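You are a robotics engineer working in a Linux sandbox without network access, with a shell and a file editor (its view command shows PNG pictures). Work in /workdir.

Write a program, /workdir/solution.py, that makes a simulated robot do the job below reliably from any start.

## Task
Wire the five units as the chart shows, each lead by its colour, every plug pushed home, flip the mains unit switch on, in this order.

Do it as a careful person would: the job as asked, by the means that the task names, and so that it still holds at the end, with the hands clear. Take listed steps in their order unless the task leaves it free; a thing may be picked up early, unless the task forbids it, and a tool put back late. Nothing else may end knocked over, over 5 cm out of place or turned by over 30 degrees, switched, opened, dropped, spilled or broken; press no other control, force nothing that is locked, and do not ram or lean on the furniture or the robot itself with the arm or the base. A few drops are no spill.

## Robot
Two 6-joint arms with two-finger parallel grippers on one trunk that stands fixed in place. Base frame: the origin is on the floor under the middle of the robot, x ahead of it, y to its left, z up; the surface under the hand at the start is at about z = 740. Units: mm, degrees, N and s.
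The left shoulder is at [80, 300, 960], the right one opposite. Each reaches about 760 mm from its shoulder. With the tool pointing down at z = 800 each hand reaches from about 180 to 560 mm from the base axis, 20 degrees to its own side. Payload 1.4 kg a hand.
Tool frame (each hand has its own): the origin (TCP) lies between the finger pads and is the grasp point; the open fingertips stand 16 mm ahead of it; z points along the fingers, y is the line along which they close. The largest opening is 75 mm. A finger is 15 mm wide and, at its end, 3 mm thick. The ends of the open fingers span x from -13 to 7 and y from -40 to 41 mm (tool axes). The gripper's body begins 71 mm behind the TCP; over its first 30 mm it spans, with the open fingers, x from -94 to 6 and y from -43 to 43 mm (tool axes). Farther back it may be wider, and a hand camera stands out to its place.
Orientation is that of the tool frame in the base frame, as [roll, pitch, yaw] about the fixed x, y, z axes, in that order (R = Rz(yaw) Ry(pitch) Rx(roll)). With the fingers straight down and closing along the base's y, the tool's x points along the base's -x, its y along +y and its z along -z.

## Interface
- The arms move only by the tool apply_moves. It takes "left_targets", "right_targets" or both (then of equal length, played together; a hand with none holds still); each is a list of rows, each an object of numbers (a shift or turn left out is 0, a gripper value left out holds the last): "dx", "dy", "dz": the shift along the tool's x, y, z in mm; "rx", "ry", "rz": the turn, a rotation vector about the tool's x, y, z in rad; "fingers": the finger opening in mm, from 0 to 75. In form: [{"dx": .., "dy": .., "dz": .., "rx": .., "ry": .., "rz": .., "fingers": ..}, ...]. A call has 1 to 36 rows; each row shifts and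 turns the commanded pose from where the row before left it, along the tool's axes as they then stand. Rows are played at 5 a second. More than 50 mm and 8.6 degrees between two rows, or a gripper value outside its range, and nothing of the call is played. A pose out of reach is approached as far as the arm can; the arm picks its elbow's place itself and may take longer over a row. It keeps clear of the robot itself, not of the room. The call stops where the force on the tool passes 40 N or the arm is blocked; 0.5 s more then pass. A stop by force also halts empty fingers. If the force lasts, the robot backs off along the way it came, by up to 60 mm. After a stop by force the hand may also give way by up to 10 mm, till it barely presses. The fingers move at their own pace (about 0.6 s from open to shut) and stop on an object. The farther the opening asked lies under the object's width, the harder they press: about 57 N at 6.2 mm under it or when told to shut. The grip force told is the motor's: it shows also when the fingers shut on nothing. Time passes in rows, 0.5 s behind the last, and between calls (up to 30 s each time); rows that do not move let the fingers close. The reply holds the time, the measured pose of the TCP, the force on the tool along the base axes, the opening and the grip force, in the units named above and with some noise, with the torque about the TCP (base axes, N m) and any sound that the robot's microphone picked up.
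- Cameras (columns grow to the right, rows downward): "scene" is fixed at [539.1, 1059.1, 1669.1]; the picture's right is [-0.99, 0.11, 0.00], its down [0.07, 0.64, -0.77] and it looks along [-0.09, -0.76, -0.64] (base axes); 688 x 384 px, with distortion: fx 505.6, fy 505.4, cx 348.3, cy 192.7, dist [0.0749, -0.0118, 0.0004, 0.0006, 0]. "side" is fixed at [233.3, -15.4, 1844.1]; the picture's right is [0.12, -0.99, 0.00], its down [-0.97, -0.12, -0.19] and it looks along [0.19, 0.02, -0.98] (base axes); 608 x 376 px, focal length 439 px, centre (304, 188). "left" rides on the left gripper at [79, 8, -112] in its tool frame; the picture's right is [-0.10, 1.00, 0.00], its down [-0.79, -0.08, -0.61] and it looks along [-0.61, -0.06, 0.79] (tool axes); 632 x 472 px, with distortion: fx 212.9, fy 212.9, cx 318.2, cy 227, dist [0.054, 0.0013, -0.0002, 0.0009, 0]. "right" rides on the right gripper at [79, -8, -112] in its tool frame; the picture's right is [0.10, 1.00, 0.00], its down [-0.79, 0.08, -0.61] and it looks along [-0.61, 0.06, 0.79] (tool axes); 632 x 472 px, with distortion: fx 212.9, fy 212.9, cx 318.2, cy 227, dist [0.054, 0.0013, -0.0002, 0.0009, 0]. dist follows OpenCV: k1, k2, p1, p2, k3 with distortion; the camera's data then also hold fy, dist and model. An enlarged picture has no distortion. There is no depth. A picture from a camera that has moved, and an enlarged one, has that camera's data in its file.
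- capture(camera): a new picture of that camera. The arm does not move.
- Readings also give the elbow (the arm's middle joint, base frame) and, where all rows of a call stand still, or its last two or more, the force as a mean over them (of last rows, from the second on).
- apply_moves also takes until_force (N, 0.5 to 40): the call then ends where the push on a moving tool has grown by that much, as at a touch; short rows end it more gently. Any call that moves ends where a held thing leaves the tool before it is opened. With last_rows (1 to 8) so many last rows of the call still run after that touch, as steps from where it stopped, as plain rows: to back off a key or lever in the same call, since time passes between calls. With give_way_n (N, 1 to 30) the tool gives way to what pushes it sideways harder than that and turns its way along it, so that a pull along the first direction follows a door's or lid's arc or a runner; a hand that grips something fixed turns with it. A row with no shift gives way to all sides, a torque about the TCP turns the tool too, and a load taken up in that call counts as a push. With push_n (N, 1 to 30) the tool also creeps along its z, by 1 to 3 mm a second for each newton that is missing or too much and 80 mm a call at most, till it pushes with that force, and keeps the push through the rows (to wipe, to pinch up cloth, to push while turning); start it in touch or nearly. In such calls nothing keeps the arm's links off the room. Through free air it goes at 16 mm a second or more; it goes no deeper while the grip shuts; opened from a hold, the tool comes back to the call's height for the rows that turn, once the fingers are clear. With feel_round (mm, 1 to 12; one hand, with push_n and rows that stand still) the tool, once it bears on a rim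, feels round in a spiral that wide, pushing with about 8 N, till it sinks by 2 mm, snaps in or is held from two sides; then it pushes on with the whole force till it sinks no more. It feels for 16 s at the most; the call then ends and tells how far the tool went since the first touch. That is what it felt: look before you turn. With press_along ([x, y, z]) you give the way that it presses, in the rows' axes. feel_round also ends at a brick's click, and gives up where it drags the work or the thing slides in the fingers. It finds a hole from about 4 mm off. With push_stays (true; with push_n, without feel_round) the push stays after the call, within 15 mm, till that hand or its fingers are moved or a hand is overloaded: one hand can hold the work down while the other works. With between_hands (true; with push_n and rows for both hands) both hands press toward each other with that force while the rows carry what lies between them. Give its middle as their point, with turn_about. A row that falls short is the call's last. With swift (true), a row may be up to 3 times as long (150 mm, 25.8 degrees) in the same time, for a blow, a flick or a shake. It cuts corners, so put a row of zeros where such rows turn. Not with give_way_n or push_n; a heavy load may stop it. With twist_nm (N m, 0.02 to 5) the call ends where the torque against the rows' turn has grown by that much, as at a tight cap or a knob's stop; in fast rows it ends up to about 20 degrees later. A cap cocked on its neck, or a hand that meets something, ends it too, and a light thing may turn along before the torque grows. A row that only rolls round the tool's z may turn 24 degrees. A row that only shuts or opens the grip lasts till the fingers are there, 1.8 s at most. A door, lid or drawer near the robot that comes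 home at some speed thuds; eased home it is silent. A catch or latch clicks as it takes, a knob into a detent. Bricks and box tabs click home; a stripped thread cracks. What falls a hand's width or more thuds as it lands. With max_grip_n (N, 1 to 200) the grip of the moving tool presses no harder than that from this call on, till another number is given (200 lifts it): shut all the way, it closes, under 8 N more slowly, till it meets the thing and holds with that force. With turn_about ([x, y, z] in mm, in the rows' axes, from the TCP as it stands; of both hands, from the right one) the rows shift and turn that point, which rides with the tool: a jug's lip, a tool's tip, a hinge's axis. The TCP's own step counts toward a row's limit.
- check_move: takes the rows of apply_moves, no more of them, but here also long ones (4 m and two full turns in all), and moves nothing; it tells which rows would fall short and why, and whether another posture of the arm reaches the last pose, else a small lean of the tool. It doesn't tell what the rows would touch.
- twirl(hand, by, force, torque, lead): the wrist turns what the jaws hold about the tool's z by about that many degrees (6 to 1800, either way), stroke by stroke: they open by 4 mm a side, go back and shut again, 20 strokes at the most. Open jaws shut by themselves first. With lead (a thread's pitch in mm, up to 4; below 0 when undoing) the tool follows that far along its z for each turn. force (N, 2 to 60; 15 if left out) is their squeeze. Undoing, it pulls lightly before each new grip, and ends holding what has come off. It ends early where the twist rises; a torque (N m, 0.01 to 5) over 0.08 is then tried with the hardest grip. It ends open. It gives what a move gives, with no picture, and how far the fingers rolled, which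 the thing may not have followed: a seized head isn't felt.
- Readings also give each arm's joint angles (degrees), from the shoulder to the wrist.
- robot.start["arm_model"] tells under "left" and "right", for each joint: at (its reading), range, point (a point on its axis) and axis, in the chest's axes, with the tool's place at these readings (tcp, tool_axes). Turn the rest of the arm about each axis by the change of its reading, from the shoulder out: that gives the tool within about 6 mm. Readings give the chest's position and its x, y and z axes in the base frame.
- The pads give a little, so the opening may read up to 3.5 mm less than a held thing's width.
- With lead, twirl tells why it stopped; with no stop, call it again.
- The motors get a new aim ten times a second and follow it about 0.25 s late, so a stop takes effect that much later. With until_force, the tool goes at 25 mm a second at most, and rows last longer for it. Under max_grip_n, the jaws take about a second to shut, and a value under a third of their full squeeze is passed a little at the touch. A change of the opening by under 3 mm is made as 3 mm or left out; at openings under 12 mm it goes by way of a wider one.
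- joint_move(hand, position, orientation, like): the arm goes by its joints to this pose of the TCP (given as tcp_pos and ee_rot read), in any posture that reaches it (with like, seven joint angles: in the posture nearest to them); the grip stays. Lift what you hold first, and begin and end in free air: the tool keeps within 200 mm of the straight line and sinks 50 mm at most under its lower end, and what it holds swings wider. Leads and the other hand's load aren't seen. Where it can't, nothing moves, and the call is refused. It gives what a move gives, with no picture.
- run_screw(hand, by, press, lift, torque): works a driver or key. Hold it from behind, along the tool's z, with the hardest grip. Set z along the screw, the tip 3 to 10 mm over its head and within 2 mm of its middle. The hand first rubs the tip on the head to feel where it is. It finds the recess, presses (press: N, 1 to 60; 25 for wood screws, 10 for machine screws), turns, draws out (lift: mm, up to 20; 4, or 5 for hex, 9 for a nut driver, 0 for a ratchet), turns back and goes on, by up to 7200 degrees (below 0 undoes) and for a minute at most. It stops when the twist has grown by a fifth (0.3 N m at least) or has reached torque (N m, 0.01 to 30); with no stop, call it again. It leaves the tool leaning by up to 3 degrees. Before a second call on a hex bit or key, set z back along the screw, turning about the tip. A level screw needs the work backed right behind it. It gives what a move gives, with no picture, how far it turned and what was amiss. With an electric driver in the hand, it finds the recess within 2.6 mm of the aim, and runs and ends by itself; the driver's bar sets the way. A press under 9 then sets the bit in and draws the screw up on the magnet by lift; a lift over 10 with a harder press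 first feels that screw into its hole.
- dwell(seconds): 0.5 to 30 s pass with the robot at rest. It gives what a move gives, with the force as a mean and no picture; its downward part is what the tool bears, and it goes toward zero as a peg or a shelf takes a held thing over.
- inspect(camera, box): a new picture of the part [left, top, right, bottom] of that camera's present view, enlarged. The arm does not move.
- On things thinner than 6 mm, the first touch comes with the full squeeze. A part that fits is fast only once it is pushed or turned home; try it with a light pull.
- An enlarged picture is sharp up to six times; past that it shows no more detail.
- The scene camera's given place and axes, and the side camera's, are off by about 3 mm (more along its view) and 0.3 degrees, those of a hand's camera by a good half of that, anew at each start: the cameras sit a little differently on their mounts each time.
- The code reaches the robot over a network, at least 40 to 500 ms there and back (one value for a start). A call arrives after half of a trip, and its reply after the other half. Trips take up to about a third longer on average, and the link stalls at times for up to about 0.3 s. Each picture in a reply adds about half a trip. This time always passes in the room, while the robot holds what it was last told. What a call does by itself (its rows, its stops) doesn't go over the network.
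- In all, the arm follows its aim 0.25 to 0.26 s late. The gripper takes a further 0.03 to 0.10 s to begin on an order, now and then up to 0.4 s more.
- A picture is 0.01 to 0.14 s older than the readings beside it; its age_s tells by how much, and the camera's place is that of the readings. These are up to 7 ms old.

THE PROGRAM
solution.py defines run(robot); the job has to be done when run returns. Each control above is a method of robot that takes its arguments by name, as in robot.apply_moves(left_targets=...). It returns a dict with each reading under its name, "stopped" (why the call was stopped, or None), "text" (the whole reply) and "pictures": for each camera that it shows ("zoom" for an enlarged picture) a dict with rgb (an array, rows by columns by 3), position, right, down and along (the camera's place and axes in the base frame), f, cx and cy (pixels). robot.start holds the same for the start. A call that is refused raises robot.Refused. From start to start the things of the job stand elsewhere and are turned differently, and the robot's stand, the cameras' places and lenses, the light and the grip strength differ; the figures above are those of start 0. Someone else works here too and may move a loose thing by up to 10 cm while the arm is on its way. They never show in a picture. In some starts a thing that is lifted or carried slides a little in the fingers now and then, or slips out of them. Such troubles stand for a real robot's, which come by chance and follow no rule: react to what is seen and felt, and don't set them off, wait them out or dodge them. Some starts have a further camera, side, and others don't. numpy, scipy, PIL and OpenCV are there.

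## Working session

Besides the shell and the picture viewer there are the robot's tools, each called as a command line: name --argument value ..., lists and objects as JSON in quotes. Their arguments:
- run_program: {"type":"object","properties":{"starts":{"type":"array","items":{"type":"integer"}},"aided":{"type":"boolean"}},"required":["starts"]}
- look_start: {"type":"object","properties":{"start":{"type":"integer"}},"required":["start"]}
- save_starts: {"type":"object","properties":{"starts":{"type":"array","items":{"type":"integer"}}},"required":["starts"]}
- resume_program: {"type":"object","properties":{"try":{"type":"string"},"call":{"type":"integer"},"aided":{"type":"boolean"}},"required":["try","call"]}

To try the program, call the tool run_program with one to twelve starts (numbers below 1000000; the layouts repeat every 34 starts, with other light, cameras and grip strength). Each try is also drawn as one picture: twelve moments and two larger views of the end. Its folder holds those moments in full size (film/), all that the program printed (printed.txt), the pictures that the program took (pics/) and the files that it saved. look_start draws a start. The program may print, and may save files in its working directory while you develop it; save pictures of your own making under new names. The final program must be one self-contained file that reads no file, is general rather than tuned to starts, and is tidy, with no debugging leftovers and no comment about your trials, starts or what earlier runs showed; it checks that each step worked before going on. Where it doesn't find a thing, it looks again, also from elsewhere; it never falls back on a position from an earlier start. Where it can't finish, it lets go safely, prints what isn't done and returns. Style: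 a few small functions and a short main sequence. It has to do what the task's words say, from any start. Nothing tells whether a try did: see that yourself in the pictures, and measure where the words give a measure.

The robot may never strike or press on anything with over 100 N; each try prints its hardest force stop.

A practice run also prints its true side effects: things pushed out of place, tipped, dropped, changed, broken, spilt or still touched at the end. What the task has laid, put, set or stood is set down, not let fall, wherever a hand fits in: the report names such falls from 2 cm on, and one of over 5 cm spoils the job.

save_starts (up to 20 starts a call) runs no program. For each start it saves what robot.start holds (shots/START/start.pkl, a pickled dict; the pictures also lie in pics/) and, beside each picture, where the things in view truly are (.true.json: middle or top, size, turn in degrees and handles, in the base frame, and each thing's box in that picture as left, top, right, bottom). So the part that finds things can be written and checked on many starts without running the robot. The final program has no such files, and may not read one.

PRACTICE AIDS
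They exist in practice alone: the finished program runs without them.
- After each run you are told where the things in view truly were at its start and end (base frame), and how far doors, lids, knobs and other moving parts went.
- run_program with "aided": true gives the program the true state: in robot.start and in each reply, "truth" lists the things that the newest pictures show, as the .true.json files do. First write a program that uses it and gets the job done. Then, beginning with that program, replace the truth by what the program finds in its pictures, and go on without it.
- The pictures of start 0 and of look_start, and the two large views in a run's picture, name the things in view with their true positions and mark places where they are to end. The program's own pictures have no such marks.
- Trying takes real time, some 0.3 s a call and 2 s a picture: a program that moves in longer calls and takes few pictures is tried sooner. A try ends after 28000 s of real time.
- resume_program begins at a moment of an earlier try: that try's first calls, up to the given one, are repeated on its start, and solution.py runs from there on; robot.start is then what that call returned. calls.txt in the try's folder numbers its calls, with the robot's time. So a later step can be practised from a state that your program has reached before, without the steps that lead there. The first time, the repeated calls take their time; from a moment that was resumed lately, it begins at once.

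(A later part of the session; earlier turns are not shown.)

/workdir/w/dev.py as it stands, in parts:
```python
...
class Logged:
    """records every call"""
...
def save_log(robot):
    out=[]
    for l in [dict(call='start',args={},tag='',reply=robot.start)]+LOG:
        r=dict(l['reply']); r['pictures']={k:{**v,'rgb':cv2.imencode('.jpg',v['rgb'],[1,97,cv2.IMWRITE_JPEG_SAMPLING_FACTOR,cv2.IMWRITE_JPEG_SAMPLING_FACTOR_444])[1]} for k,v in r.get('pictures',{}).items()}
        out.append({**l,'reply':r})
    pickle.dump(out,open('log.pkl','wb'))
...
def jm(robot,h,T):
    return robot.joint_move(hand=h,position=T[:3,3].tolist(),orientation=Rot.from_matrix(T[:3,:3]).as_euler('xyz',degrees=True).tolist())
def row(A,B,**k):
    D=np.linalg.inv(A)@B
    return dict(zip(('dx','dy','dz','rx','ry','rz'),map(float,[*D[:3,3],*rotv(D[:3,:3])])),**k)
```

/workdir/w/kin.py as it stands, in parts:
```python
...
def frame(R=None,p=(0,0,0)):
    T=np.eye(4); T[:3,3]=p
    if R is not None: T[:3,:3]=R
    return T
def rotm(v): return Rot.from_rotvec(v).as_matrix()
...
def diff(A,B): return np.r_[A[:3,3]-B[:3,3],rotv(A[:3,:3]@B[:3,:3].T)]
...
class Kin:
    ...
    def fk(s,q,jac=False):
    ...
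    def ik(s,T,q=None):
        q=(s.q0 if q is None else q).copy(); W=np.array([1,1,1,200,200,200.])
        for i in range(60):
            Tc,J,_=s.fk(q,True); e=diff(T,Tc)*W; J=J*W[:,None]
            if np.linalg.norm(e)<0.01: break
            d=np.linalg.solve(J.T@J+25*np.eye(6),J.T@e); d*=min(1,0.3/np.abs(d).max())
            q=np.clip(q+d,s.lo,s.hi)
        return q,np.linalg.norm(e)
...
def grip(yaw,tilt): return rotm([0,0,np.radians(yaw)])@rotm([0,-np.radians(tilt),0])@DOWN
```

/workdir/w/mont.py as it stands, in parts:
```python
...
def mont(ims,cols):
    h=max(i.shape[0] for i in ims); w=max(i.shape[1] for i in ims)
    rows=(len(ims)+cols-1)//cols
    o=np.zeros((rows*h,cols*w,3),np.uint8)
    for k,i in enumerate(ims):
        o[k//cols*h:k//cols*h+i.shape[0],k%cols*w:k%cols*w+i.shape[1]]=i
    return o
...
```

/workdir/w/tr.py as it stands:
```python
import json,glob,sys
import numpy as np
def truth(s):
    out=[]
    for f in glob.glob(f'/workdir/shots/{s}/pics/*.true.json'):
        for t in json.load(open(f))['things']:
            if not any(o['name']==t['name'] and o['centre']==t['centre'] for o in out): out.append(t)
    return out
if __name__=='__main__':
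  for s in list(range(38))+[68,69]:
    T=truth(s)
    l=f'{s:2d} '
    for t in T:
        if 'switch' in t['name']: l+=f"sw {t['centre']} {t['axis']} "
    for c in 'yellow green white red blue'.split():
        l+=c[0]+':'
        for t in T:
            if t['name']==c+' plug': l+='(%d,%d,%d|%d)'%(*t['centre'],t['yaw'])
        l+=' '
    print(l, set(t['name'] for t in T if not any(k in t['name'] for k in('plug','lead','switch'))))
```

View /workdir/w/m2.png

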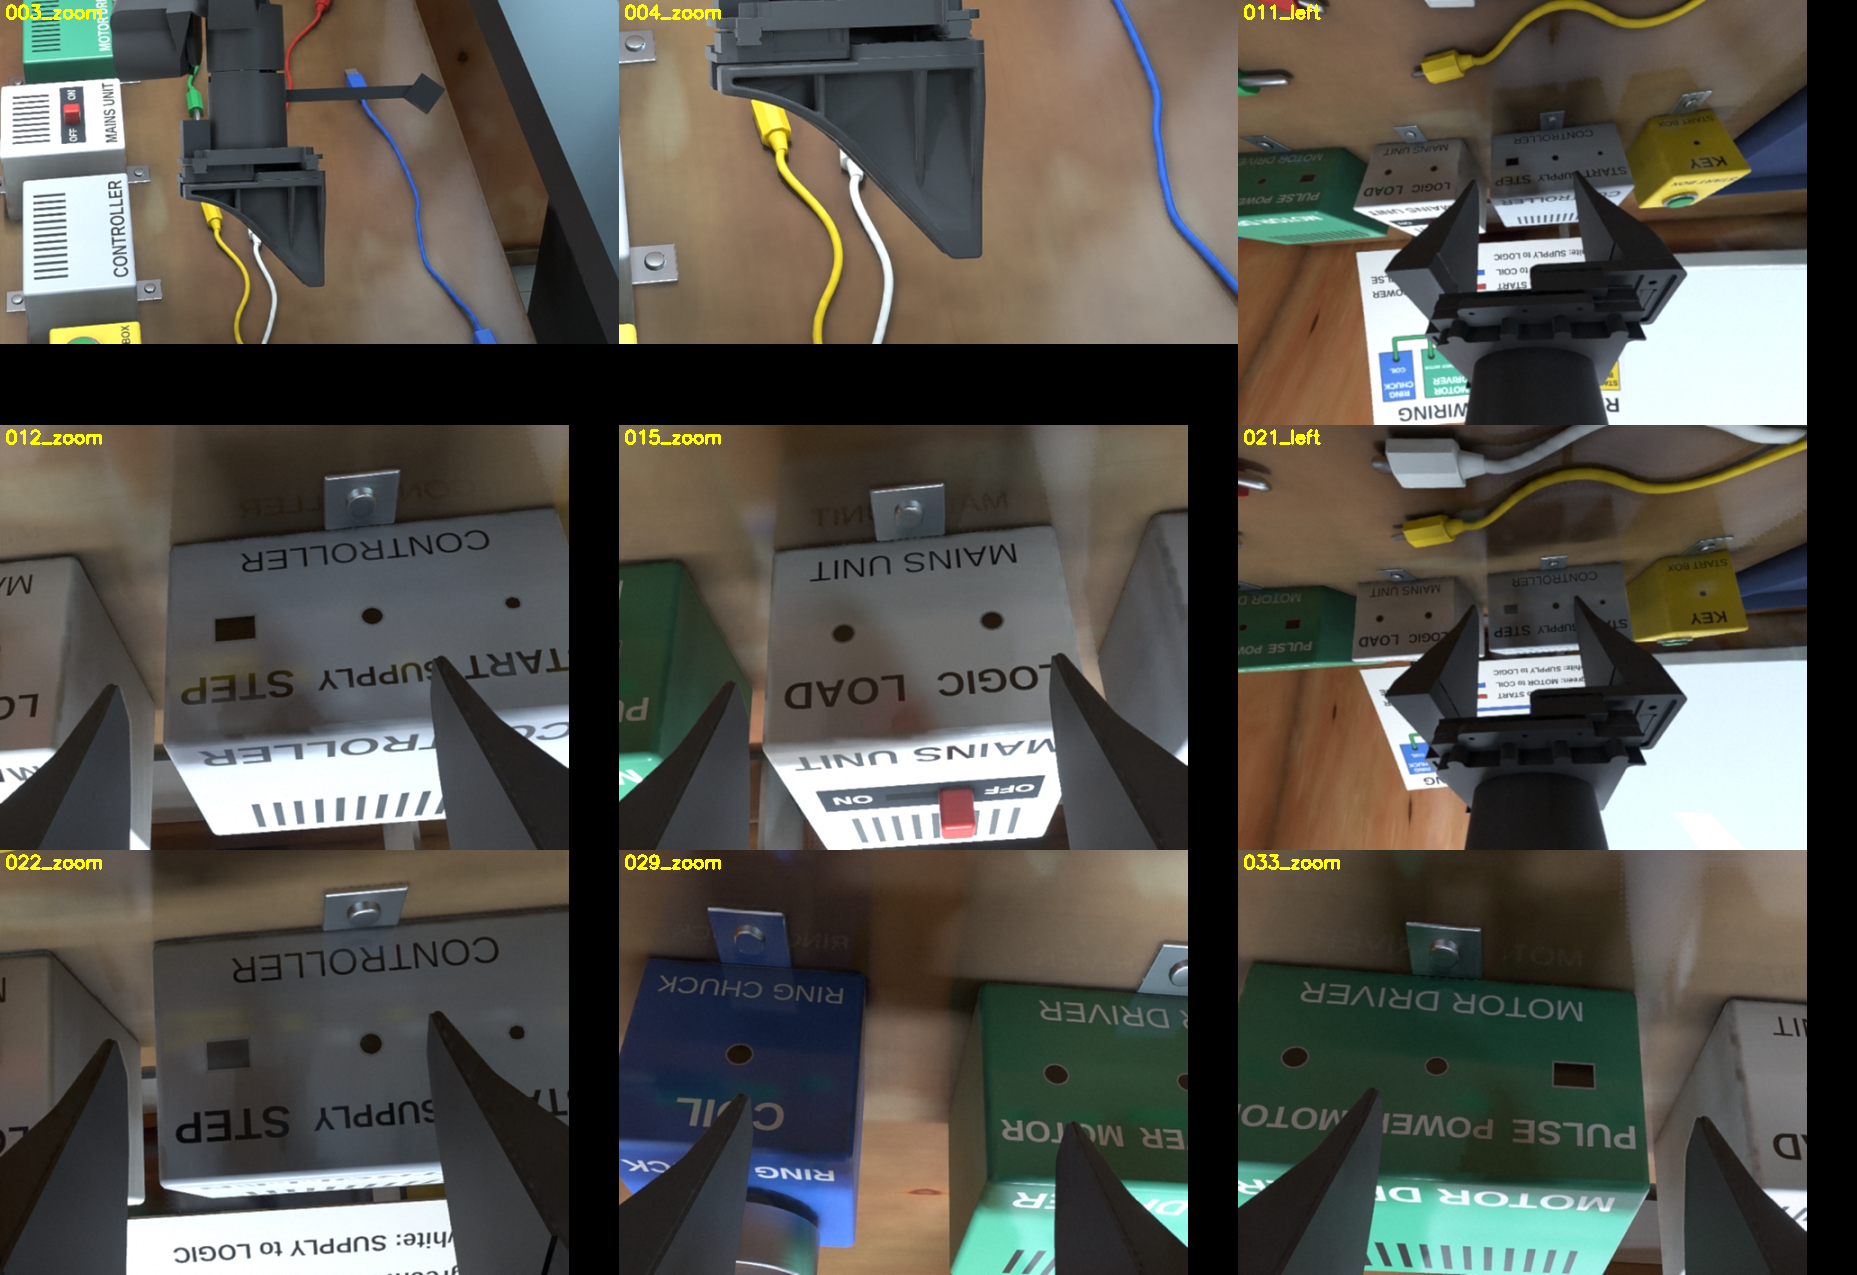

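```bash
cd /workdir; cat > w/pio.py <<'E'
import json,cv2,numpy as np,pickle,glob
def loadpic(f):
    d=json.load(open(f[:-4]+'.json')); d={k:(np.array(v) if isinstance(v,list) else v) for k,v in d.items()}
    d['rgb']=cv2.imread(f)[...,::-1].copy(); return d
def loadlog(d):
    L=pickle.load(open(glob.glob(f'/workdir/runs/{d}*/log.pkl')[0],'rb'))
    for l in L:
        for p in l['reply']['pictures'].values(): p['rgb']=cv2.imdecode(p['rgb'],1)
    return L
def ray(p,u,v):
    d=p['along']+p['right']*(u-p['cx'])/p['f']+p['down']*(v-p['cy'])/p['f']; return d
def hit(p,u,v,ax,val):
    d=ray(p,u,v); return p['position']+d*(val-p['position'][ax])/d[ax]
E
cat > w/t.py <<'E'
import sys; sys.path.insert(0,'w')
from pio import *
np.set_printoptions(precision=1,suppress=True)
s=1896/1732
p=loadpic('runs/003_start0/pics/002_zoom.png')
for n,pts in (('ctrl bottom',[(989,259)]),('tab',[(884,266),(1111,292)])):
    print(n,[hit(p,u*s-632,v*s,2,740) for u,v in pts])
x0=hit(p,989*s-632,259*s,2,740)[0]
a=[hit(p,u*s-632,v*s,0,x0) for u,v in [(761,201),(994,233)]]; print(a)
print([hit(p,u*s-632,v*s,2,a[0][2]) for u,v in [(783,67),(998,89)]])
p=loadpic('runs/003_start0/pics/003_zoom.png')
print('tabs',[hit(p,u*s-1264,v*s,2,741) for u,v in [(1235,254),(1423,276),(1606,296)]])
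print('bot',[hit(p,u*s-1264,v*s,2,740) for u,v in [(1172,233),(1301,248),(1341,254),(1515,273),(1561,276)]])
for f,b in (([(1170,204),(1306,219)],[(1187,68),(1317,82)]),([(1346,223),(1528,246)],[(1358,113),(1535,132)]),([(1580,247),(1683,261)],[(1583,161),(1686,171)])):
    for x in (x0,x0+5):
        a=[hit(p,u*s-1264,v*s,0,x) for u,v in f]; print(a,[hit(p,u*s-1264,v*s,2,a[0][2]) for u,v in b])
p=loadpic('runs/004_start0/pics/134_zoom.png')
print('tabs',[hit(p,u-688,v-472,2,741) for u,v in [(833,556),(842,665),(854,793),(707,806)]])
E
python3 w/t.py
```

```text
ctrl bottom [array([529.9, 126.3, 740. ])]
tab [array([516.9, 194. , 740. ]), array([517.4,  44. , 740. ])]
[array([529.9, 261.7, 813.2]), array([529.9, 117.5, 803. ])]
[array([618.1, 262.4, 813.2]), array([619.9, 126.6, 813.2])]
tabs [array([517.6,  43.8, 741. ]), array([ 517.8, -106.1,  741. ]), array([ 519.1, -251.1,  741. ])]
bot [array([528.9,  95.8, 740. ]), array([529.1,  -7.6, 740. ]), array([528. , -39.7, 740. ]), array([ 529.3, -178.3,  740. ]), array([ 531.3, -214.7,  740. ])]
[array([529.9,  92.4, 818.1]), array([529.9,  -9.3, 820.7])] [array([637.6,  94. , 818.1]), array([638.4,  -5.1, 818.1])]
[array([534.9,  94.2, 800.8]), array([534.9,  -9.2, 803.5])] [array([644.4,  95.8, 800.8]), array([645.2,  -4.9, 800.8])]
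[array([529.9, -39. , 822.6]), array([ 529.9, -174.5,  818.4])] [array([615.9, -38.4, 822.6]), array([ 617.1, -171.4,  822.6])]
[array([534.9, -39.3, 805.3]), array([ 534.9, -177.2,  801.1])] [array([622.4, -38.8, 805.3]), array([ 623.6, -174.1,  805.3])]
[array([ 529.9, -210.1,  831.7]), array([ 529.9, -286.7,  826.8])] [array([ 595.6, -207.1,  831.7]), array([ 597.1, -283.1,  831.7])]
[array([ 534.9, -213.4,  814.6]), array([ 534.9, -291.2,  809.6])] [array([ 601.7, -210.3,  814.6]), array([ 603.2, -287.6,  814.6])]
tabs [array([ 521.1, -116.9,  741. ]), array([521.6,  33.9, 741. ]), array([521., 184., 741.]), array([635.4, 184.8, 741. ])]
```

```bash
cd /workdir; cat > w/t.py <<'E'
import sys; sys.path.insert(0,'w')
from pio import *; from kin import *
from scipy.optimize import least_squares
def camT(p): return frame(np.array([p['right'],p['down'],p['along']]).T,p['position'])
def pr(p,T,P):
    d=(np.array(P)-T[:3,3])@T[:3,:3]; return d[:,:2]/d[:,2:]*p['f']+[p['cx'],p['cy']]
D={'012':((0,425),189,135,lambda w,h,z,a:[((0,-w/2,0),(171,546)),((0,w/2,0),(561,509)),((0,-w/2,h),(164,742)),((0,-a,z),(235,628)),((0,0,z),(372,616)),((0,a,z),(513,603))],[(326,476),(400,470),(362,502)]),
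'015':((619,425),39,100,lambda w,h,z,a:[((0,-w/2,0),(776,550)),((0,w/2,0),(1054,526)),((0,-w/2,h),(763,745)),((0,-a/2,z),(843,633)),((0,a/2,z),(991,620))],[(870,488),(944,483),(908,514)]),
'033':((1238,850),-111,135,lambda w,h,z,a:[((0,-w/2,0),(1248,964)),((0,w/2,0),(1638,992)),((0,w/2,h),(1650,1187)),((0,-a,z),(1294,1057)),((0,0,z),(1436,1066)),((0,a,z),(1574,1075))],[(1406,922),(1481,927),(1444,952)]),
}
for k,(o,yc,w,f,tab) in D.items():
    p=loadpic(f'runs/005_start0/pics/{k}_zoom.png'); T0=camT(p)
    def TT(x): return frame(rotm(x[:3])@T0[:3,:3],T0[:3,3]+x[3:6])
    def res(x):
        a=f(w,*x[6:]); return (pr(p,TT(x),np.array([i[0] for i in a])+[533,yc,740])-(np.array([i[1] for i in a])-o)/0.9).ravel()
    s=least_squares(res,[0]*6+[70,35,45]); print(k,np.degrees(s.x[:3]),s.x[3:],s.fun.std())
    T=TT(s.x); q={**p,'position':T[:3,3],'right':T[:3,0],'down':T[:3,1],'along':T[:3,2]}
    print([hit(q,*((np.array(t)-o)/0.9),2,742) for t in tab])
E
python3 w/t.py
```

```text
012 [-0.16 -3.93  0.4 ] [-4.87 -4.69 -5.1  76.64 36.85 44.9 ] 0.29834721875632314
[array([507.36, 176.86, 742.  ]), array([507.97, 199.62, 742.  ]), array([519.27, 188.42, 742.  ])]
015 [-0.8  -3.65  0.13] [-7.33 -3.15 -2.77 78.26 38.04 49.66] 0.43367412387566184
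[array([507.09,  27.11, 742.  ]), array([507.92,  50.77, 742.  ]), array([519.45,  38.39, 742.  ])]
033 [ 0.47 -0.72 -1.64] [ 2.11  5.29 -4.35 76.99 37.71 44.65] 0.06652136972373979
[array([ 508.51, -121.75,  742.  ]), array([508.21, -98.55, 742.  ]), array([ 519.38, -110.79,  742.  ])]
```

```bash
cd /workdir; cat > w/vis0.py <<'E'
import sys; sys.path.insert(0,'/workdir/w')
from pio import *; from kin import *
def camT(p): return frame(Rot.from_matrix(np.array([p['right'],p['down'],p['along']]).T).as_matrix(),p['position'])
def project(p,T,P):
    d=(np.asarray(P,float)-T[:3,3])@T[:3,:3]; z=np.maximum(d[...,2:],1e-3); x=d[...,:2]/z
    if 'dist' in p:
        k1,k2,p1,p2,k3=p['dist']; r=np.minimum((x**2).sum(-1,keepdims=True),4); a,b=x[...,:1],x[...,1:]
        x=x*(1+r*(k1+r*(k2+r*k3)))+np.concatenate([2*p1*a*b+p2*(r+2*a*a),p1*(r+2*b*b)+2*p2*a*b],-1)
    return x*[p['f'],p.get('fy',p['f'])]+[p['cx']-.5,p['cy']-.5]
def sample(im,uv):
    s=uv.shape[:-1]; uv=uv.reshape(s[0],-1,2).astype(np.float32)
    return cv2.remap(im,uv[...,0],uv[...,1],cv2.INTER_LINEAR,borderMode=cv2.BORDER_REPLICATE).reshape(*s,-1)
def seg(a,b,step=10,trim=3):
    a,b=np.array(a,float),np.array(b,float); L=np.linalg.norm(b-a); n=max(1,round((L-2*trim)/step)); t=np.linspace(trim/L,1-trim/L,n+1)[:,None]
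    P=a+(b-a)*t; return np.stack([P[:-1],P[1:]],1)
def ring(P): return np.stack([P,np.roll(P,-1,0)],1)
def profiles(im,uv,reach):
    d=uv[:,1]-uv[:,0]; n=d[:,::-1]*[1,-1]/np.maximum(np.linalg.norm(d,axis=1,keepdims=True),1e-6)
    t=np.linspace(.1,.9,5); o=np.arange(-reach-1,reach+2)
    pts=uv[:,0,None,None]+d[:,None,None]*t[:,None,None]+n[:,None,None]*o[:,None]
    v=sample(im,pts).mean(1); g=np.linalg.norm(v[:,2:]-v[:,:-2],axis=-1)/2
    return n,g
def peaks(g,reach):
    o=np.arange(-reach,reach+1); k=(g*np.exp(-.5*(o/(.7*reach))**2))[:,1:-1].argmax(1)+1; i=np.arange(len(g))
    a,b,c=g[i,k-1],g[i,k],g[i,k+1]; ok=(b>=a)&(b>=c)
    return o[k]+np.clip(.5*(a-c)/np.minimum(a-2*b+c,-1e-6),-1,1),b*ok
def prep(p): return cv2.GaussianBlur(np.log(p['rgb'].astype(np.float32)+20),(0,0),.7)
def moved(T,x,c): R=rotm(x[3:6]); return frame(R,c-R@c+x[:3])@T
E
cat > w/ba.py <<'E'
from vis0 import *
from tr import truth
from scipy.optimize import least_squares
# per unit: yc,w,x0,depth,h ; holes z ; tab
names=['start','ctrl','mains','drv','chuck']
M0=np.array([334,70,533,70,77, 189,135,533,85,77, 39,100,533,105,78, -111,135,533,85,77, -256,78,533,70,77, 37.5,45,50,11.6,25,1.5, 2.2,3.2,3.6,6.4,4,-0,0,0,0,0.])
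def model(M):
    U=M[:25].reshape(5,5); hz,p3,p2,tw,tl,tz,r1,r2,r3,uw,uh=M[25:36]; E=[];N=[]
    def add(s,*n): E.append(s); N.append(np.tile([n[0],n[-1]],(len(s),1,1)))
    holes=[[(0,r1)],[(p3,r1),(0,r2),(-p3,0)],[(p2/2,r2),(-p2/2,r2)],[(p3,0),(0,r2),(-p3,r3)],[(0,r3)]]
    F,Z,Y=np.array([-1.,0,0]),np.array([0,0,1.]),np.array([0,1.,0])
    def sg(a,b,n,trim=3):
        a,b=np.array(a,float),np.array(b,float); L=np.linalg.norm(b-a); t=np.linspace(trim/L,1-trim/L,n+1)[:,None]; P=a+(b-a)*t; return np.stack([P[:-1],P[1:]],1)
    for (y,w,x,d,h),H,dz in zip(U,holes,M[36:41]):
        a,b=y-w/2,y+w/2; z=740+h
        add(sg((x,a,z),(x,b,z),8),F,Z); add(sg((x,a,740),(x,y-13,740),3),F); add(sg((x,b,740),(x,y+13,740),3),F)
        add(sg((x+d,a,z),(x+d,b,z),6),Z)
        for yy,s in ((a,-1),(b,1)):
            add(sg((x,yy,740),(x,yy,z),6),F,Y*s); add(sg((x,yy,z),(x+d,yy,z),6),Z)
            add(sg((x-tl,y+s*tw,740+tz),(x,y+s*tw,740+tz),2,1),Z)
        add(sg((x-tl,y-tw,740+tz),(x-tl,y+tw,740+tz),3,1),Z)
        for o,r in H:
            if r:
                t=np.arange(12)*np.pi/6; add(ring(np.c_[0*t+x,y+o+r/.977*np.cos(t),740+hz+dz+r/.977*np.sin(t)]),F)
            else:
                C=[(x,y+o+i*uw,740+hz+dz+j*uh) for i,j in((1,1),(1,-1),(-1,-1),(-1,1))]
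                for i in range(4): add(sg(C[i],C[i-1],3,.5),F)
    return np.concatenate(E),np.concatenate(N)
def visible(p,T,E,N,M):
    P=E.mean(1); c=T[:3,3]; v=c-P; v/=np.linalg.norm(v,axis=1)[:,None]
    ok=((N*v[:,None]).sum(-1).max(1)>0.15)&((P-c)@T[:3,2]>30)
    uv=project(p,T,E); H,W=p['rgb'].shape[:2]; ok&=((uv>3)&(uv<[W-4,H-4])).all((1,2))
    for y,w,x,d,h in M[:25].reshape(5,5):
        lo=np.array([x+1,y-w/2+1,700]);hi=np.array([x+d-1,y+w/2-1,739+h]); t1=(lo-P)/v;t2=(hi-P)/v
        a=np.minimum(t1,t2).max(1);b=np.maximum(t1,t2).min(1); ok&=~((a<b)&(b>0))
    if 'hand' in p:
        m=p['hand']; u=np.clip(uv,0,[W-1,H-1]).astype(int); ok&=~m[u[...,1],u[...,0]].any(1)
    return ok
def handmask(p,Tt,w):
    m=np.zeros(p['rgb'].shape[:2],np.uint8); T=camT(p)
    parts=[[(x,s*(w/2+y),z) for x,y,z in[(7,-1,17),(-7,-1,17),(7,5,17),(-7,5,17),(7,40,-58),(7,-1,-58),(-70,-1,-58),(-70,40,-58)]] for s in(1,-1)]
    parts.append([(x,y,z) for x in(8,-94) for y in(-62,62) for z in(-56,-100)])
    for P in parts:
        uv=project(p,T,np.array(P)@Tt[:3,:3].T+Tt[:3,3]); cv2.fillConvexPoly(m,cv2.convexHull(np.clip(uv,-1e4,1e4).astype(np.int32)),1)
    return cv2.dilate(m,np.ones((5,5)))>0
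def coarse(p,T,E,ok,span=7):
    im=cv2.GaussianBlur(p['im'],(0,0),1.2*p['f']/213); gx=cv2.Sobel(im,-1,1,0,scale=1/8); gy=cv2.Sobel(im,-1,0,1,scale=1/8); G=np.dstack([gx,gy])*p['f']/213
    a=np.radians(np.arange(-span,span+.1,.5)); X=np.array(np.meshgrid(a,a,a[::3])).reshape(3,-1).T; Rs=rotm(X)
    d=(E[ok]-T[:3,3])@T[:3,:3]; uv=project(p,np.eye(4),np.einsum('nkj,rji->rnki',d,Rs)); t=uv[:,:,1]-uv[:,:,0]; t/=np.linalg.norm(t,axis=-1,keepdims=True)
    g=sample(G,uv.mean(2)); s=np.linalg.norm(g[...,:3]*t[...,1:]-g[...,3:]*t[...,:1],axis=-1)-np.linalg.norm(g[...,:3]*t[...,:1]+g[...,3:]*t[...,1:],axis=-1)
    k=np.tanh(s/.06).mean(1).argmax(); return T@frame(Rs[k])
def match(p,T,E,N,M,reach):
    ok=np.flatnonzero(visible(p,T,E,N,M)); 
    if len(ok)<5: return ok[:0],np.zeros((0,2)),np.zeros(0),np.zeros(0)
    uv=project(p,T,E[ok]); n,g=profiles(p['im'],uv,reach); o,s=peaks(g,reach)
    return ok,n,(uv.mean(1)*n).sum(1)+o,np.clip((s-.015)/.05,0,1)
def fit(p,T,T0,E,N,M,reaches,sp=8,sr=.06):
    for reach in reaches:
        ok,n,c,w=match(p,T,E,N,M,reach); cc=T0[:3,3]
        def res(x):
            Tn=moved(T,x,cc); r=(project(p,Tn,E[ok]).mean(1)*n).sum(1)-c; s=max(.5,reach/4)
            return np.r_[w*np.sign(r)*np.sqrt(np.log1p((r/s)**2)),diff(Tn,T0)/([sp]*3+[sr]*3)]
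        T=moved(T,least_squares(res,np.zeros(6),x_scale=[1,1,1,.005,.005,.005],max_nfev=10).x,cc)
    return T
def draw(p,T,E,N,M,sc=1):
    im=cv2.resize(p['rgb'][...,::-1],None,fx=sc,fy=sc,interpolation=cv2.INTER_CUBIC); im=(255*(im/255)**.7).astype(np.uint8)
    for a,b in (project(p,T,E[visible(p,T,E,N,M)])+.5)*sc-.5: cv2.line(im,tuple((a*16).astype(int).tolist()),tuple((b*16).astype(int).tolist()),(0,0,255),1,cv2.LINE_AA,4)
    return im
def pose(r,h): return frame(Rot.from_euler('xyz',r[h+'_ee_rot'],degrees=True).as_matrix(),r[h+'_tcp_pos'])
if __name__=='__main__':
    M=M0.copy(); E,N=model(M); V=[]
    L=loadlog('005')
    for l in L:
        r=l['reply']
        if l['call']=='joint_move': h=l['args']['hand']; Tt=pose(r,h); w=r[h+'_width']
        if l['call'] in('capture','inspect') and l['args']['camera']==h:
            p=list(r['pictures'].values())[0]; p['im']=prep(p); p['hand']=handmask(p,Tt,w); T0=camT(p)
            if l['call']=='capture':
                T=coarse(p,T0,E,visible(p,T0,E,N,M)); T=fit(p,T,T0,E,N,M,[8,6,4,3,3])
            else: T=fit(p,T,T,E,N,M,[10,8,6,4],3,.02)
            print(h,l['call'],diff(T,T0)*[1,1,1,57.3,57.3,57.3]); V.append([p,T,T0,8,.06,np.zeros(3)])
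    for s in range(34):
        st=pickle.load(open(f'shots/{s}/start.pkl','rb')); off=np.array([t for t in truth(s) if 'switch' in t['name']][0]['centre'])-[573,49,828]
        for c in('scene','side'):
            p=st['pictures'][c]; p['im']=prep(p); p['position']=p['position']-off; T0=camT(p)
            V.append([p,fit(p,T0,T0,E,N,M,[5,4,3],2,.004),T0,2,.004,off])
    for it,reach in enumerate([5,5,4,4,3,3,3,3]):
        A=np.diag(1/np.r_[[20]*25,[5]*11,[2]*5]**2.); b=np.zeros(len(M)); dE=[(model(M+np.eye(len(M))[k]*.01)[0]-E) for k in range(len(M))]; tot=[]
        for v in V:
            p,T,T0,sp,sr,_=v; rc=reach*(2 if 'dist' not in p and 'hand' in p and it<6 else 1); T=v[1]=fit(p,T,T0,E,N,M,[rc],sp,sr)
            ok,n,c,w=match(p,T,E,N,M,rc)
            if len(ok)<20: continue
            f=lambda T,E:(project(p,T,E[ok]).mean(1)*n).sum(1)-c
            r=f(T,E); W=w/np.sqrt(1+(r/(rc/4))**2)*2
            Jm=np.array([(f(T,E+d)-r)/.01 for d in dE]).T*W[:,None]; Jp=np.array([(f(moved(T,np.eye(6)[k]*1e-4,T[:3,3]),E)-r)/1e-4 for k in range(6)]).T*W[:,None]
            Pi=1/np.array([sp]*3+[sr]*3)**2; H=np.linalg.inv(Jp.T@Jp+np.diag(Pi)); A+=Jm.T@Jm-Jm.T@Jp@H@Jp.T@Jm; b+=Jm.T@(r*W)-Jm.T@Jp@H@(Jp.T@(r*W)+Pi*diff(T,T0)); tot.append(np.median(abs(r[w>.5])))
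        M=M-np.linalg.solve(A,b); E,N=model(M); print(it,np.mean(tot))
    print(M[:25].reshape(5,5),M[25:]); np.save('w/M.npy',M)
    for v in V[:24]: print(diff(v[1],v[2])*[1,1,1,57.3,57.3,57.3])
    from mont import mont
    cv2.imwrite('w/m2.png',mont([draw(V[k][0],V[k][1],E,N,M) for k in(0,1,5,12,13,15)],3))
E
cd /workdir; time PYTHONPATH=w python3 w/ba.py | tail -42
```

```text
Traceback (most recent call last):
  File "/workdir/w/ba.py", line 1, in <module>
    from vis0 import *
  File "/workdir/w/vis0.py", line 2, in <module>
    from pio import *; from kin import *
    ^^^^^^^^^^^^^^^^^
  File "/workdir/w/pio.py", line 1, in <module>
    import json,cv2,numpy as np,pickle,glob
ModuleNotFoundError: No module named 'cv2'

real	0m0.034s
user	0m0.027s
sys	0m0.007s
```

View /workdir/w/m2.png

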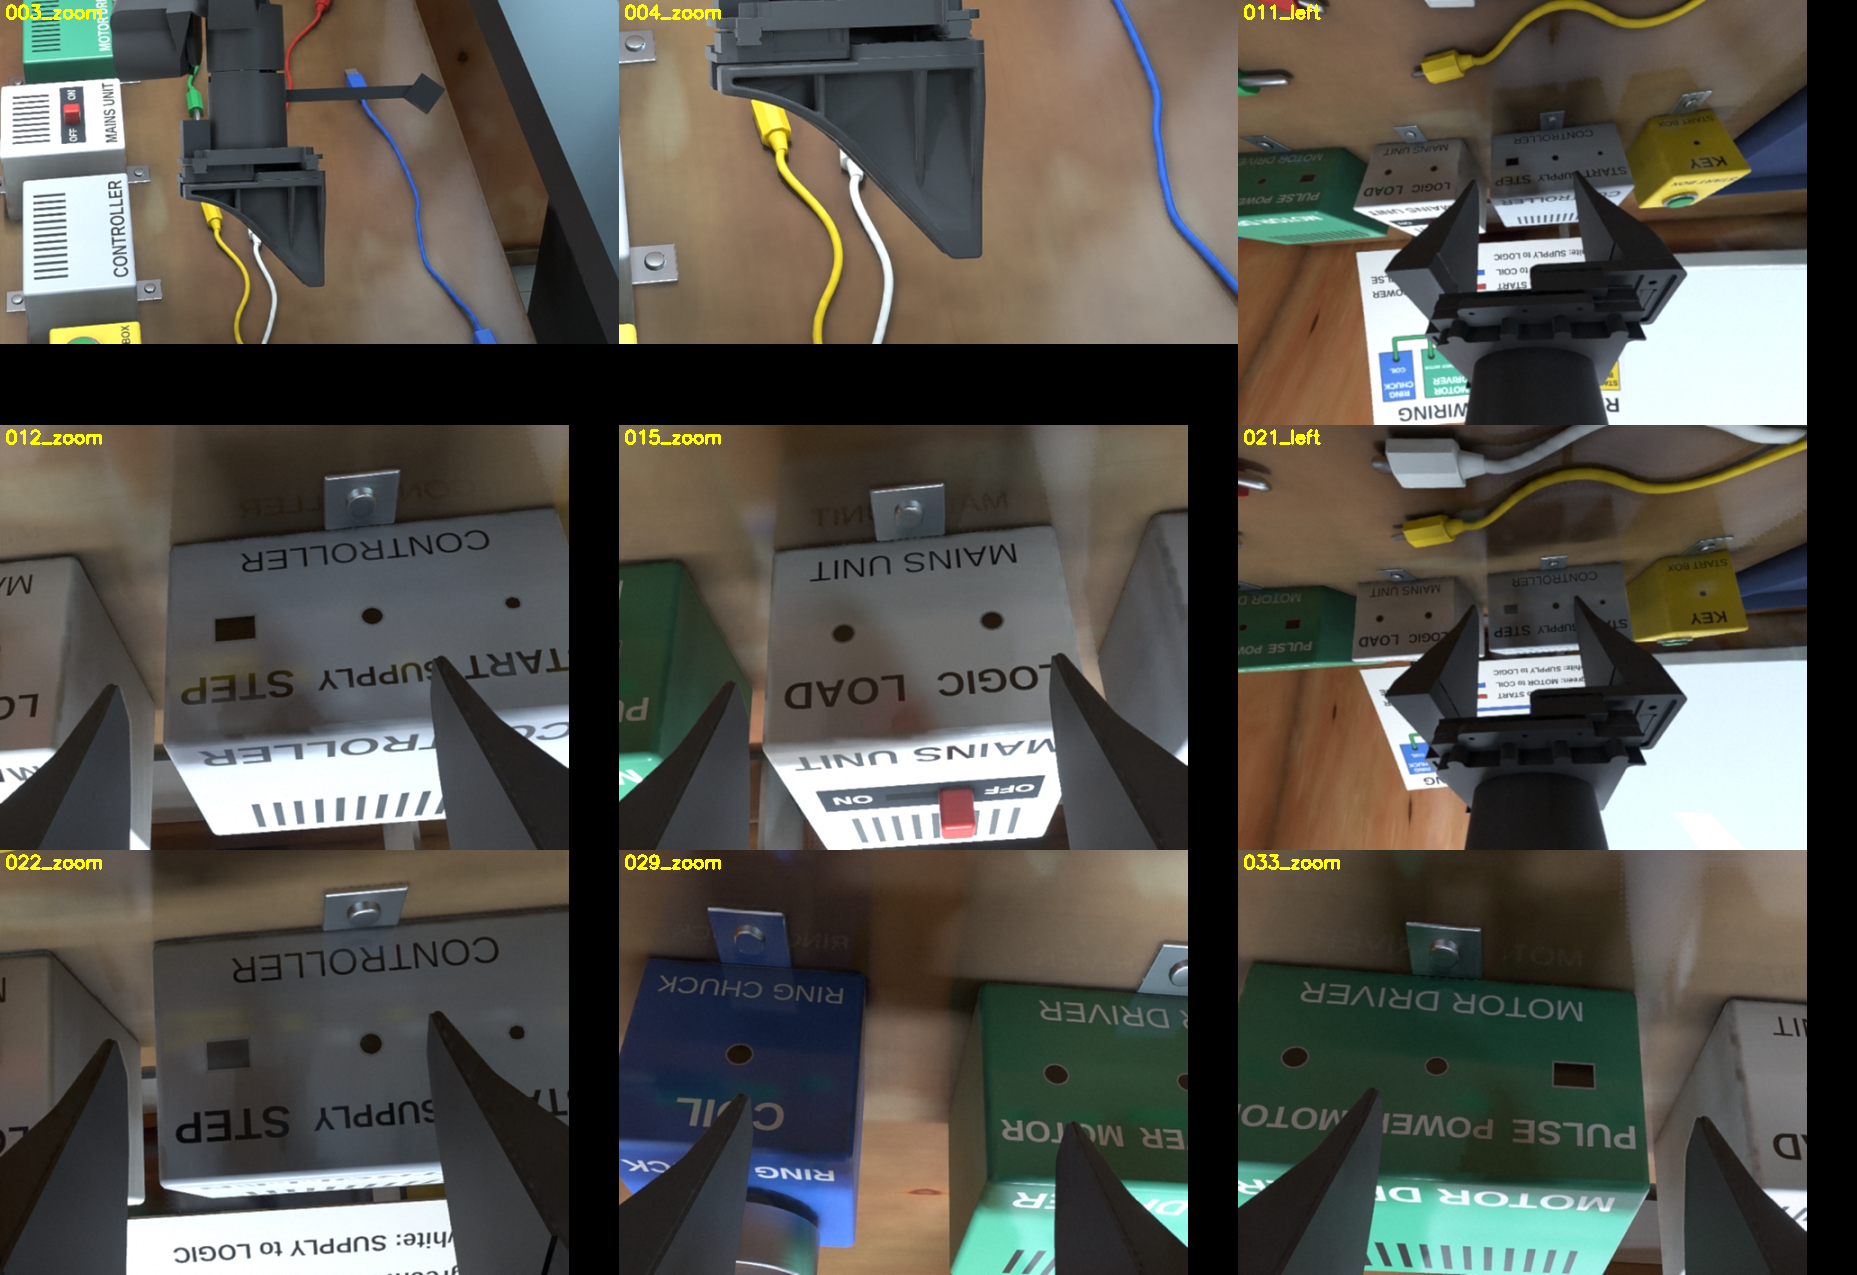

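```bash
cd /workdir; echo $PYTHONPATH; time python3 w/ba.py | tail -42
```

```text
right inspect [ 0.55 -0.3  -5.76  1.58 -2.34 -0.39]
right capture [ 2.84  2.41 -2.98  0.69 -0.66 -1.3 ]
right inspect [ 2.68  2.15 -2.1   0.41 -0.32 -0.84]
right capture [ 2.01 -3.33 -4.32  1.19 -0.15  0.12]
right inspect [ 2.34 -1.22 -4.47  0.66 -0.23 -0.4 ]
0 0.7482918071738981
1 0.6475965253927786
2 0.41974137913253484
3 0.36571383298091265
4 0.2895177952216371
5 0.29028902648259763
6 0.2599068821772285
7 0.2510168749191191
[[ 331.1    77.67  526.04   69.22   74.69]
 [ 189.57  134.48  526.26   89.59   77.77]
 [  39.76   99.79  526.21  109.81   77.99]
 [-110.21  134.    527.11   88.2    78.4 ]
 [-254.62   74.71  526.75   73.76   74.69]] [40.92 44.01 48.46 11.83 22.83  1.69  2.15  3.16  3.46  6.42  4.35  4.58 -1.32 -0.89 -1.06 -0.77]
[-2.43 -6.67  0.86  0.95 -1.37  0.92]
[10.69 -5.2  -6.4   0.38 -1.78 -0.01]
[-0.97 -7.76  3.95  0.65 -0.6   1.05]
[ 0.05 -4.69  6.99  0.25  0.22  0.32]
[-1.45 -7.51  2.38  0.32 -0.74  0.79]
[-3.72 -8.89  5.28  0.65 -0.49  1.03]
[  1.56 -10.36   4.98   1.04  -0.17   2.01]
[-1.8  -4.2  -1.49 -0.02 -2.46  0.41]
[-3.5  -7.41  4.19  0.28 -1.25  1.5 ]
[-6.42 -2.45 -3.13 -0.24 -3.6   0.16]
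[-1.68 -6.52  8.49  0.02  0.36  1.04]
[-7.77 -4.03 -2.95 -0.27 -3.46  0.39]
[ 1.2   1.16  1.69  1.2   0.6  -0.98]
[-0.67  4.12 -0.78  0.84 -0.35 -1.61]
[ 1.04  2.71  1.62  0.77  1.16 -0.9 ]
[ 2.73 -0.98  5.28  1.36  2.19 -0.12]
[ 1.69  1.83 -0.87  0.51  0.99 -1.18]
[ 0.98  1.76  3.49  0.58  1.79 -1.26]
[-0.95  3.9   4.66  1.14  1.14 -1.3 ]
[-2.29  3.47 -2.4   0.97 -1.09 -1.03]
[ 1.34  0.46  6.91  1.    2.25 -0.7 ]
[-2.47 -0.91 -4.72  1.23 -1.45 -0.1 ]
[ 0.61  0.03  1.37  0.79  1.28 -0.71]
[-4.9   1.39 -7.52  0.75 -1.77 -1.11]
real	0m26.843s
user	0m35.209s
sys	0m1.781s
```

```bash
cd /workdir; sed -i 's/^M0=.*/M0=np.array([330,75,527,72,77, 190,135,527,90,78, 40,100,527,110,78, -110,135,527,90,78, -255,75,527,74,77, 39.5,44,48,12,23,1.7, 2.2,3.2,3.6,6.4,4.3,-0,0,0,0,0.])/' w/ba.py; time python3 w/ba.py | tail -31 | head -19
```

```text
6 0.23303467067687408
7 0.23039460344159085
[[ 328.62   76.6   526.05   69.17   73.03]
 [ 190.25  134.92  525.49   89.63   77.8 ]
 [  40.25   99.79  525.48  109.79   77.82]
 [-109.71  134.05  526.2    88.28   78.22]
 [-254.42   74.72  525.98   74.22   73.68]] [40.09 44.05 48.39 11.89 23.02  1.71  2.15  3.15  3.48  6.42  4.38  1.04 -0.36 -0.13 -0.2  -0.27]
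[-0.68 -5.6   6.11  1.11  0.23  0.95]
[-1.55 -5.93  4.27  1.04 -0.33  1.01]
[-2.09 -7.29  4.45  0.79 -0.62  1.08]
[-1.42 -3.01  6.43  0.16 -0.07  0.13]
[-2.31 -7.11  2.46  0.39 -0.73  0.82]
[-4.35 -8.36  5.77  0.8  -0.38  0.99]
[-2.8  -5.61  5.69  0.55 -0.42  1.14]
[-4.74 -4.98 -0.79  0.53 -2.6   0.97]
[-4.26 -6.29  3.65  0.35 -1.46  1.41]
[-7.23 -1.56 -1.86 -0.22 -3.28  0.15]
[-2.91 -5.85  7.53  0.02  0.02  1.04]
[-8.84 -3.92 -3.8  -0.17 -3.73  0.56]
real	0m28.094s
user	0m36.338s
sys	0m2.018s
```

View /workdir/w/m2.png

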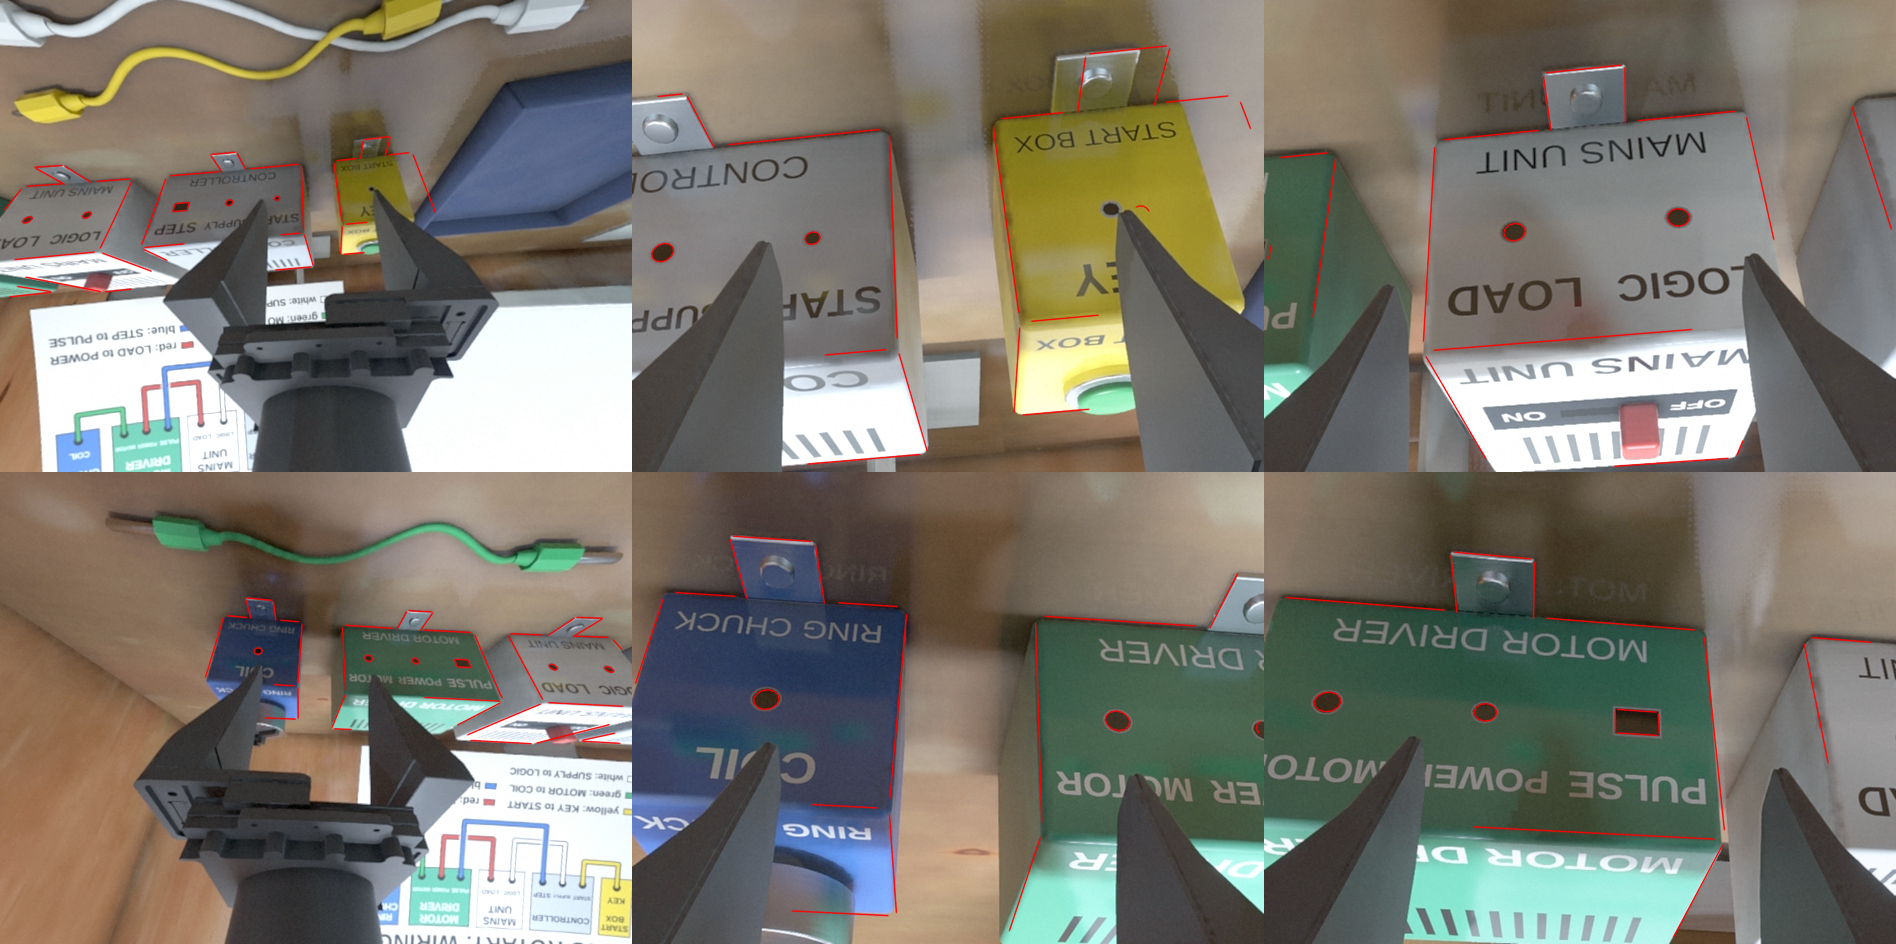

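```bash
cd /workdir; sed -i 's/^M0=.*/M0=np.array([320,60,526,70,74, 190,135,526,90,78, 40,100,526,110,78, -110,135,526,90,78, -255,75,526,75,74, 40,44,48.4,12,23,1.7, 2.15,3.15,3.5,6.4,4.4,-0,0,0,0,0.])/; s/for v in V\[:24\]: print(diff(v\[1\],v\[2\])\*\[1,1,1,57.3,57.3,57.3\])/for a,b in zip(V[:24:2],V[1:24:2]): print(diff(a[1],a[2])*[1,1,1,57.3,57.3,57.3],diff(b[1],b[2])*[1,1,1,57.3,57.3,57.3])/' w/ba.py; sed -i 's/c,w=match(p,T,E,N,M,rc)$/c,w=match(p,T,E,N,M,rc)/; s/for it,reach in enumerate(\[5,5,4,4,3,3,3,3\])/for it,reach in enumerate([6,5,5,4,4,3,3,3,3,3])/' w/ba.py;  time python3 w/ba.py | tail -18
```

```text
9 0.21964730192785678
[[ 320.47   59.29  525.94   69.45   72.97]
 [ 190.65  134.92  525.54   89.63   77.97]
 [  40.64   99.87  525.57  109.83   77.88]
 [-109.3   133.85  526.27   88.33   78.41]
 [-254.2    74.65  526.13   74.66   73.27]] [40.   44.06 48.34 11.9  23.04  1.84  2.18  3.14  3.51  6.39  4.38 -0.6  -0.1   0.11  0.24  0.35]
[-0.6  -5.23  6.62  1.08  0.36  1.02] [-1.98 -6.29  4.57  1.08 -0.32  1.28]
[-1.02 -6.37  5.13  0.66 -0.29  1.02] [-1.71 -2.66  6.29  0.21 -0.19  0.13]
[-2.19 -6.67  2.86  0.37 -0.68  0.83] [-4.36 -7.81  5.96  0.68 -0.37  1.02]
[-2.99 -5.64  7.99  0.64  0.15  1.3 ] [-5.34 -6.73  1.84  0.8  -1.97  1.61]
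[-3.74 -5.77  5.45  0.28 -0.92  1.41] [-7.11 -1.67 -0.64 -0.2  -2.96  0.3 ]
[-2.66 -5.53  8.13  0.03  0.17  1.07] [-8.18 -2.27 -2.06 -0.28 -3.22  0.22]
[ 0.14  2.93  3.6   1.01  0.88 -1.18] [ 5.    3.26  8.12  1.06  2.72 -1.24]
[-0.03  3.58  1.3   0.85  1.01 -0.87] [ 3.42  0.12  7.42  1.45  2.83 -0.16]
[ 0.95  2.79 -0.21  0.55  1.09 -1.18] [ 0.84  3.13  4.62  0.58  2.11 -1.32]
[-1.38  4.3   7.27  1.11  1.84 -1.11] [-8.22  3.55 -7.19  1.23 -2.98 -0.86]
[-0.03  1.67  5.86  1.03  1.86 -0.74] [-4.93  2.96 -1.9   0.92 -0.94 -0.89]
[-0.17  1.17  2.49  0.78  1.53 -0.71] [-5.33  4.43 -6.89  0.63 -1.61 -1.66]
real	0m34.343s
user	0m46.868s
sys	0m2.598s
```

```bash
cd /workdir; cat > w/e3.py <<'E'
def run(robot):
    t0=time.time()
    robot=Logged(robot); h='left'; K=Kin(robot.start,h)
    T=frame(grip(0,38),[430,150,820]); r=jm(robot,h,T); q0,_=K.ik(T); C=[T]
    def play(qs,tag):
        rows=[]
        for q in qs:
            B=K.fk(q); rows.append(row(C[0],B)); C[0]=B
        robot.tag=(tag,qs[-1]); return robot.apply_moves(left_targets=rows)
    for j in range(6):
        q=q0.copy()
        for s in [1]*7+[-1]*14+[1]*7:
            q=q+np.eye(6)[j]*s*np.radians(.2); play([q],('ramp',j))
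    rng=np.random.default_rng(0)
    for per,amp,n in ((2,1.2,16),(4,1.2,24),(4,1.2,36),(2,2.0,24)):
        for k in range(4):
            q=q0+rng.normal(0,.015,6); play([q],'jump')
            play([q+np.radians(amp)*(1-i/(n-1))*(1 if i%per<per/2 else -1)*np.array([.6,1,1,1,.6,.6]) for i in range(n)],('dither',per,amp,n))
    print(time.time()-t0)
    save_log(robot)
E
(echo "import cv2"; cat w/kin.py w/dev.py w/e3.py) > solution.py
```

```text
(no output)
```

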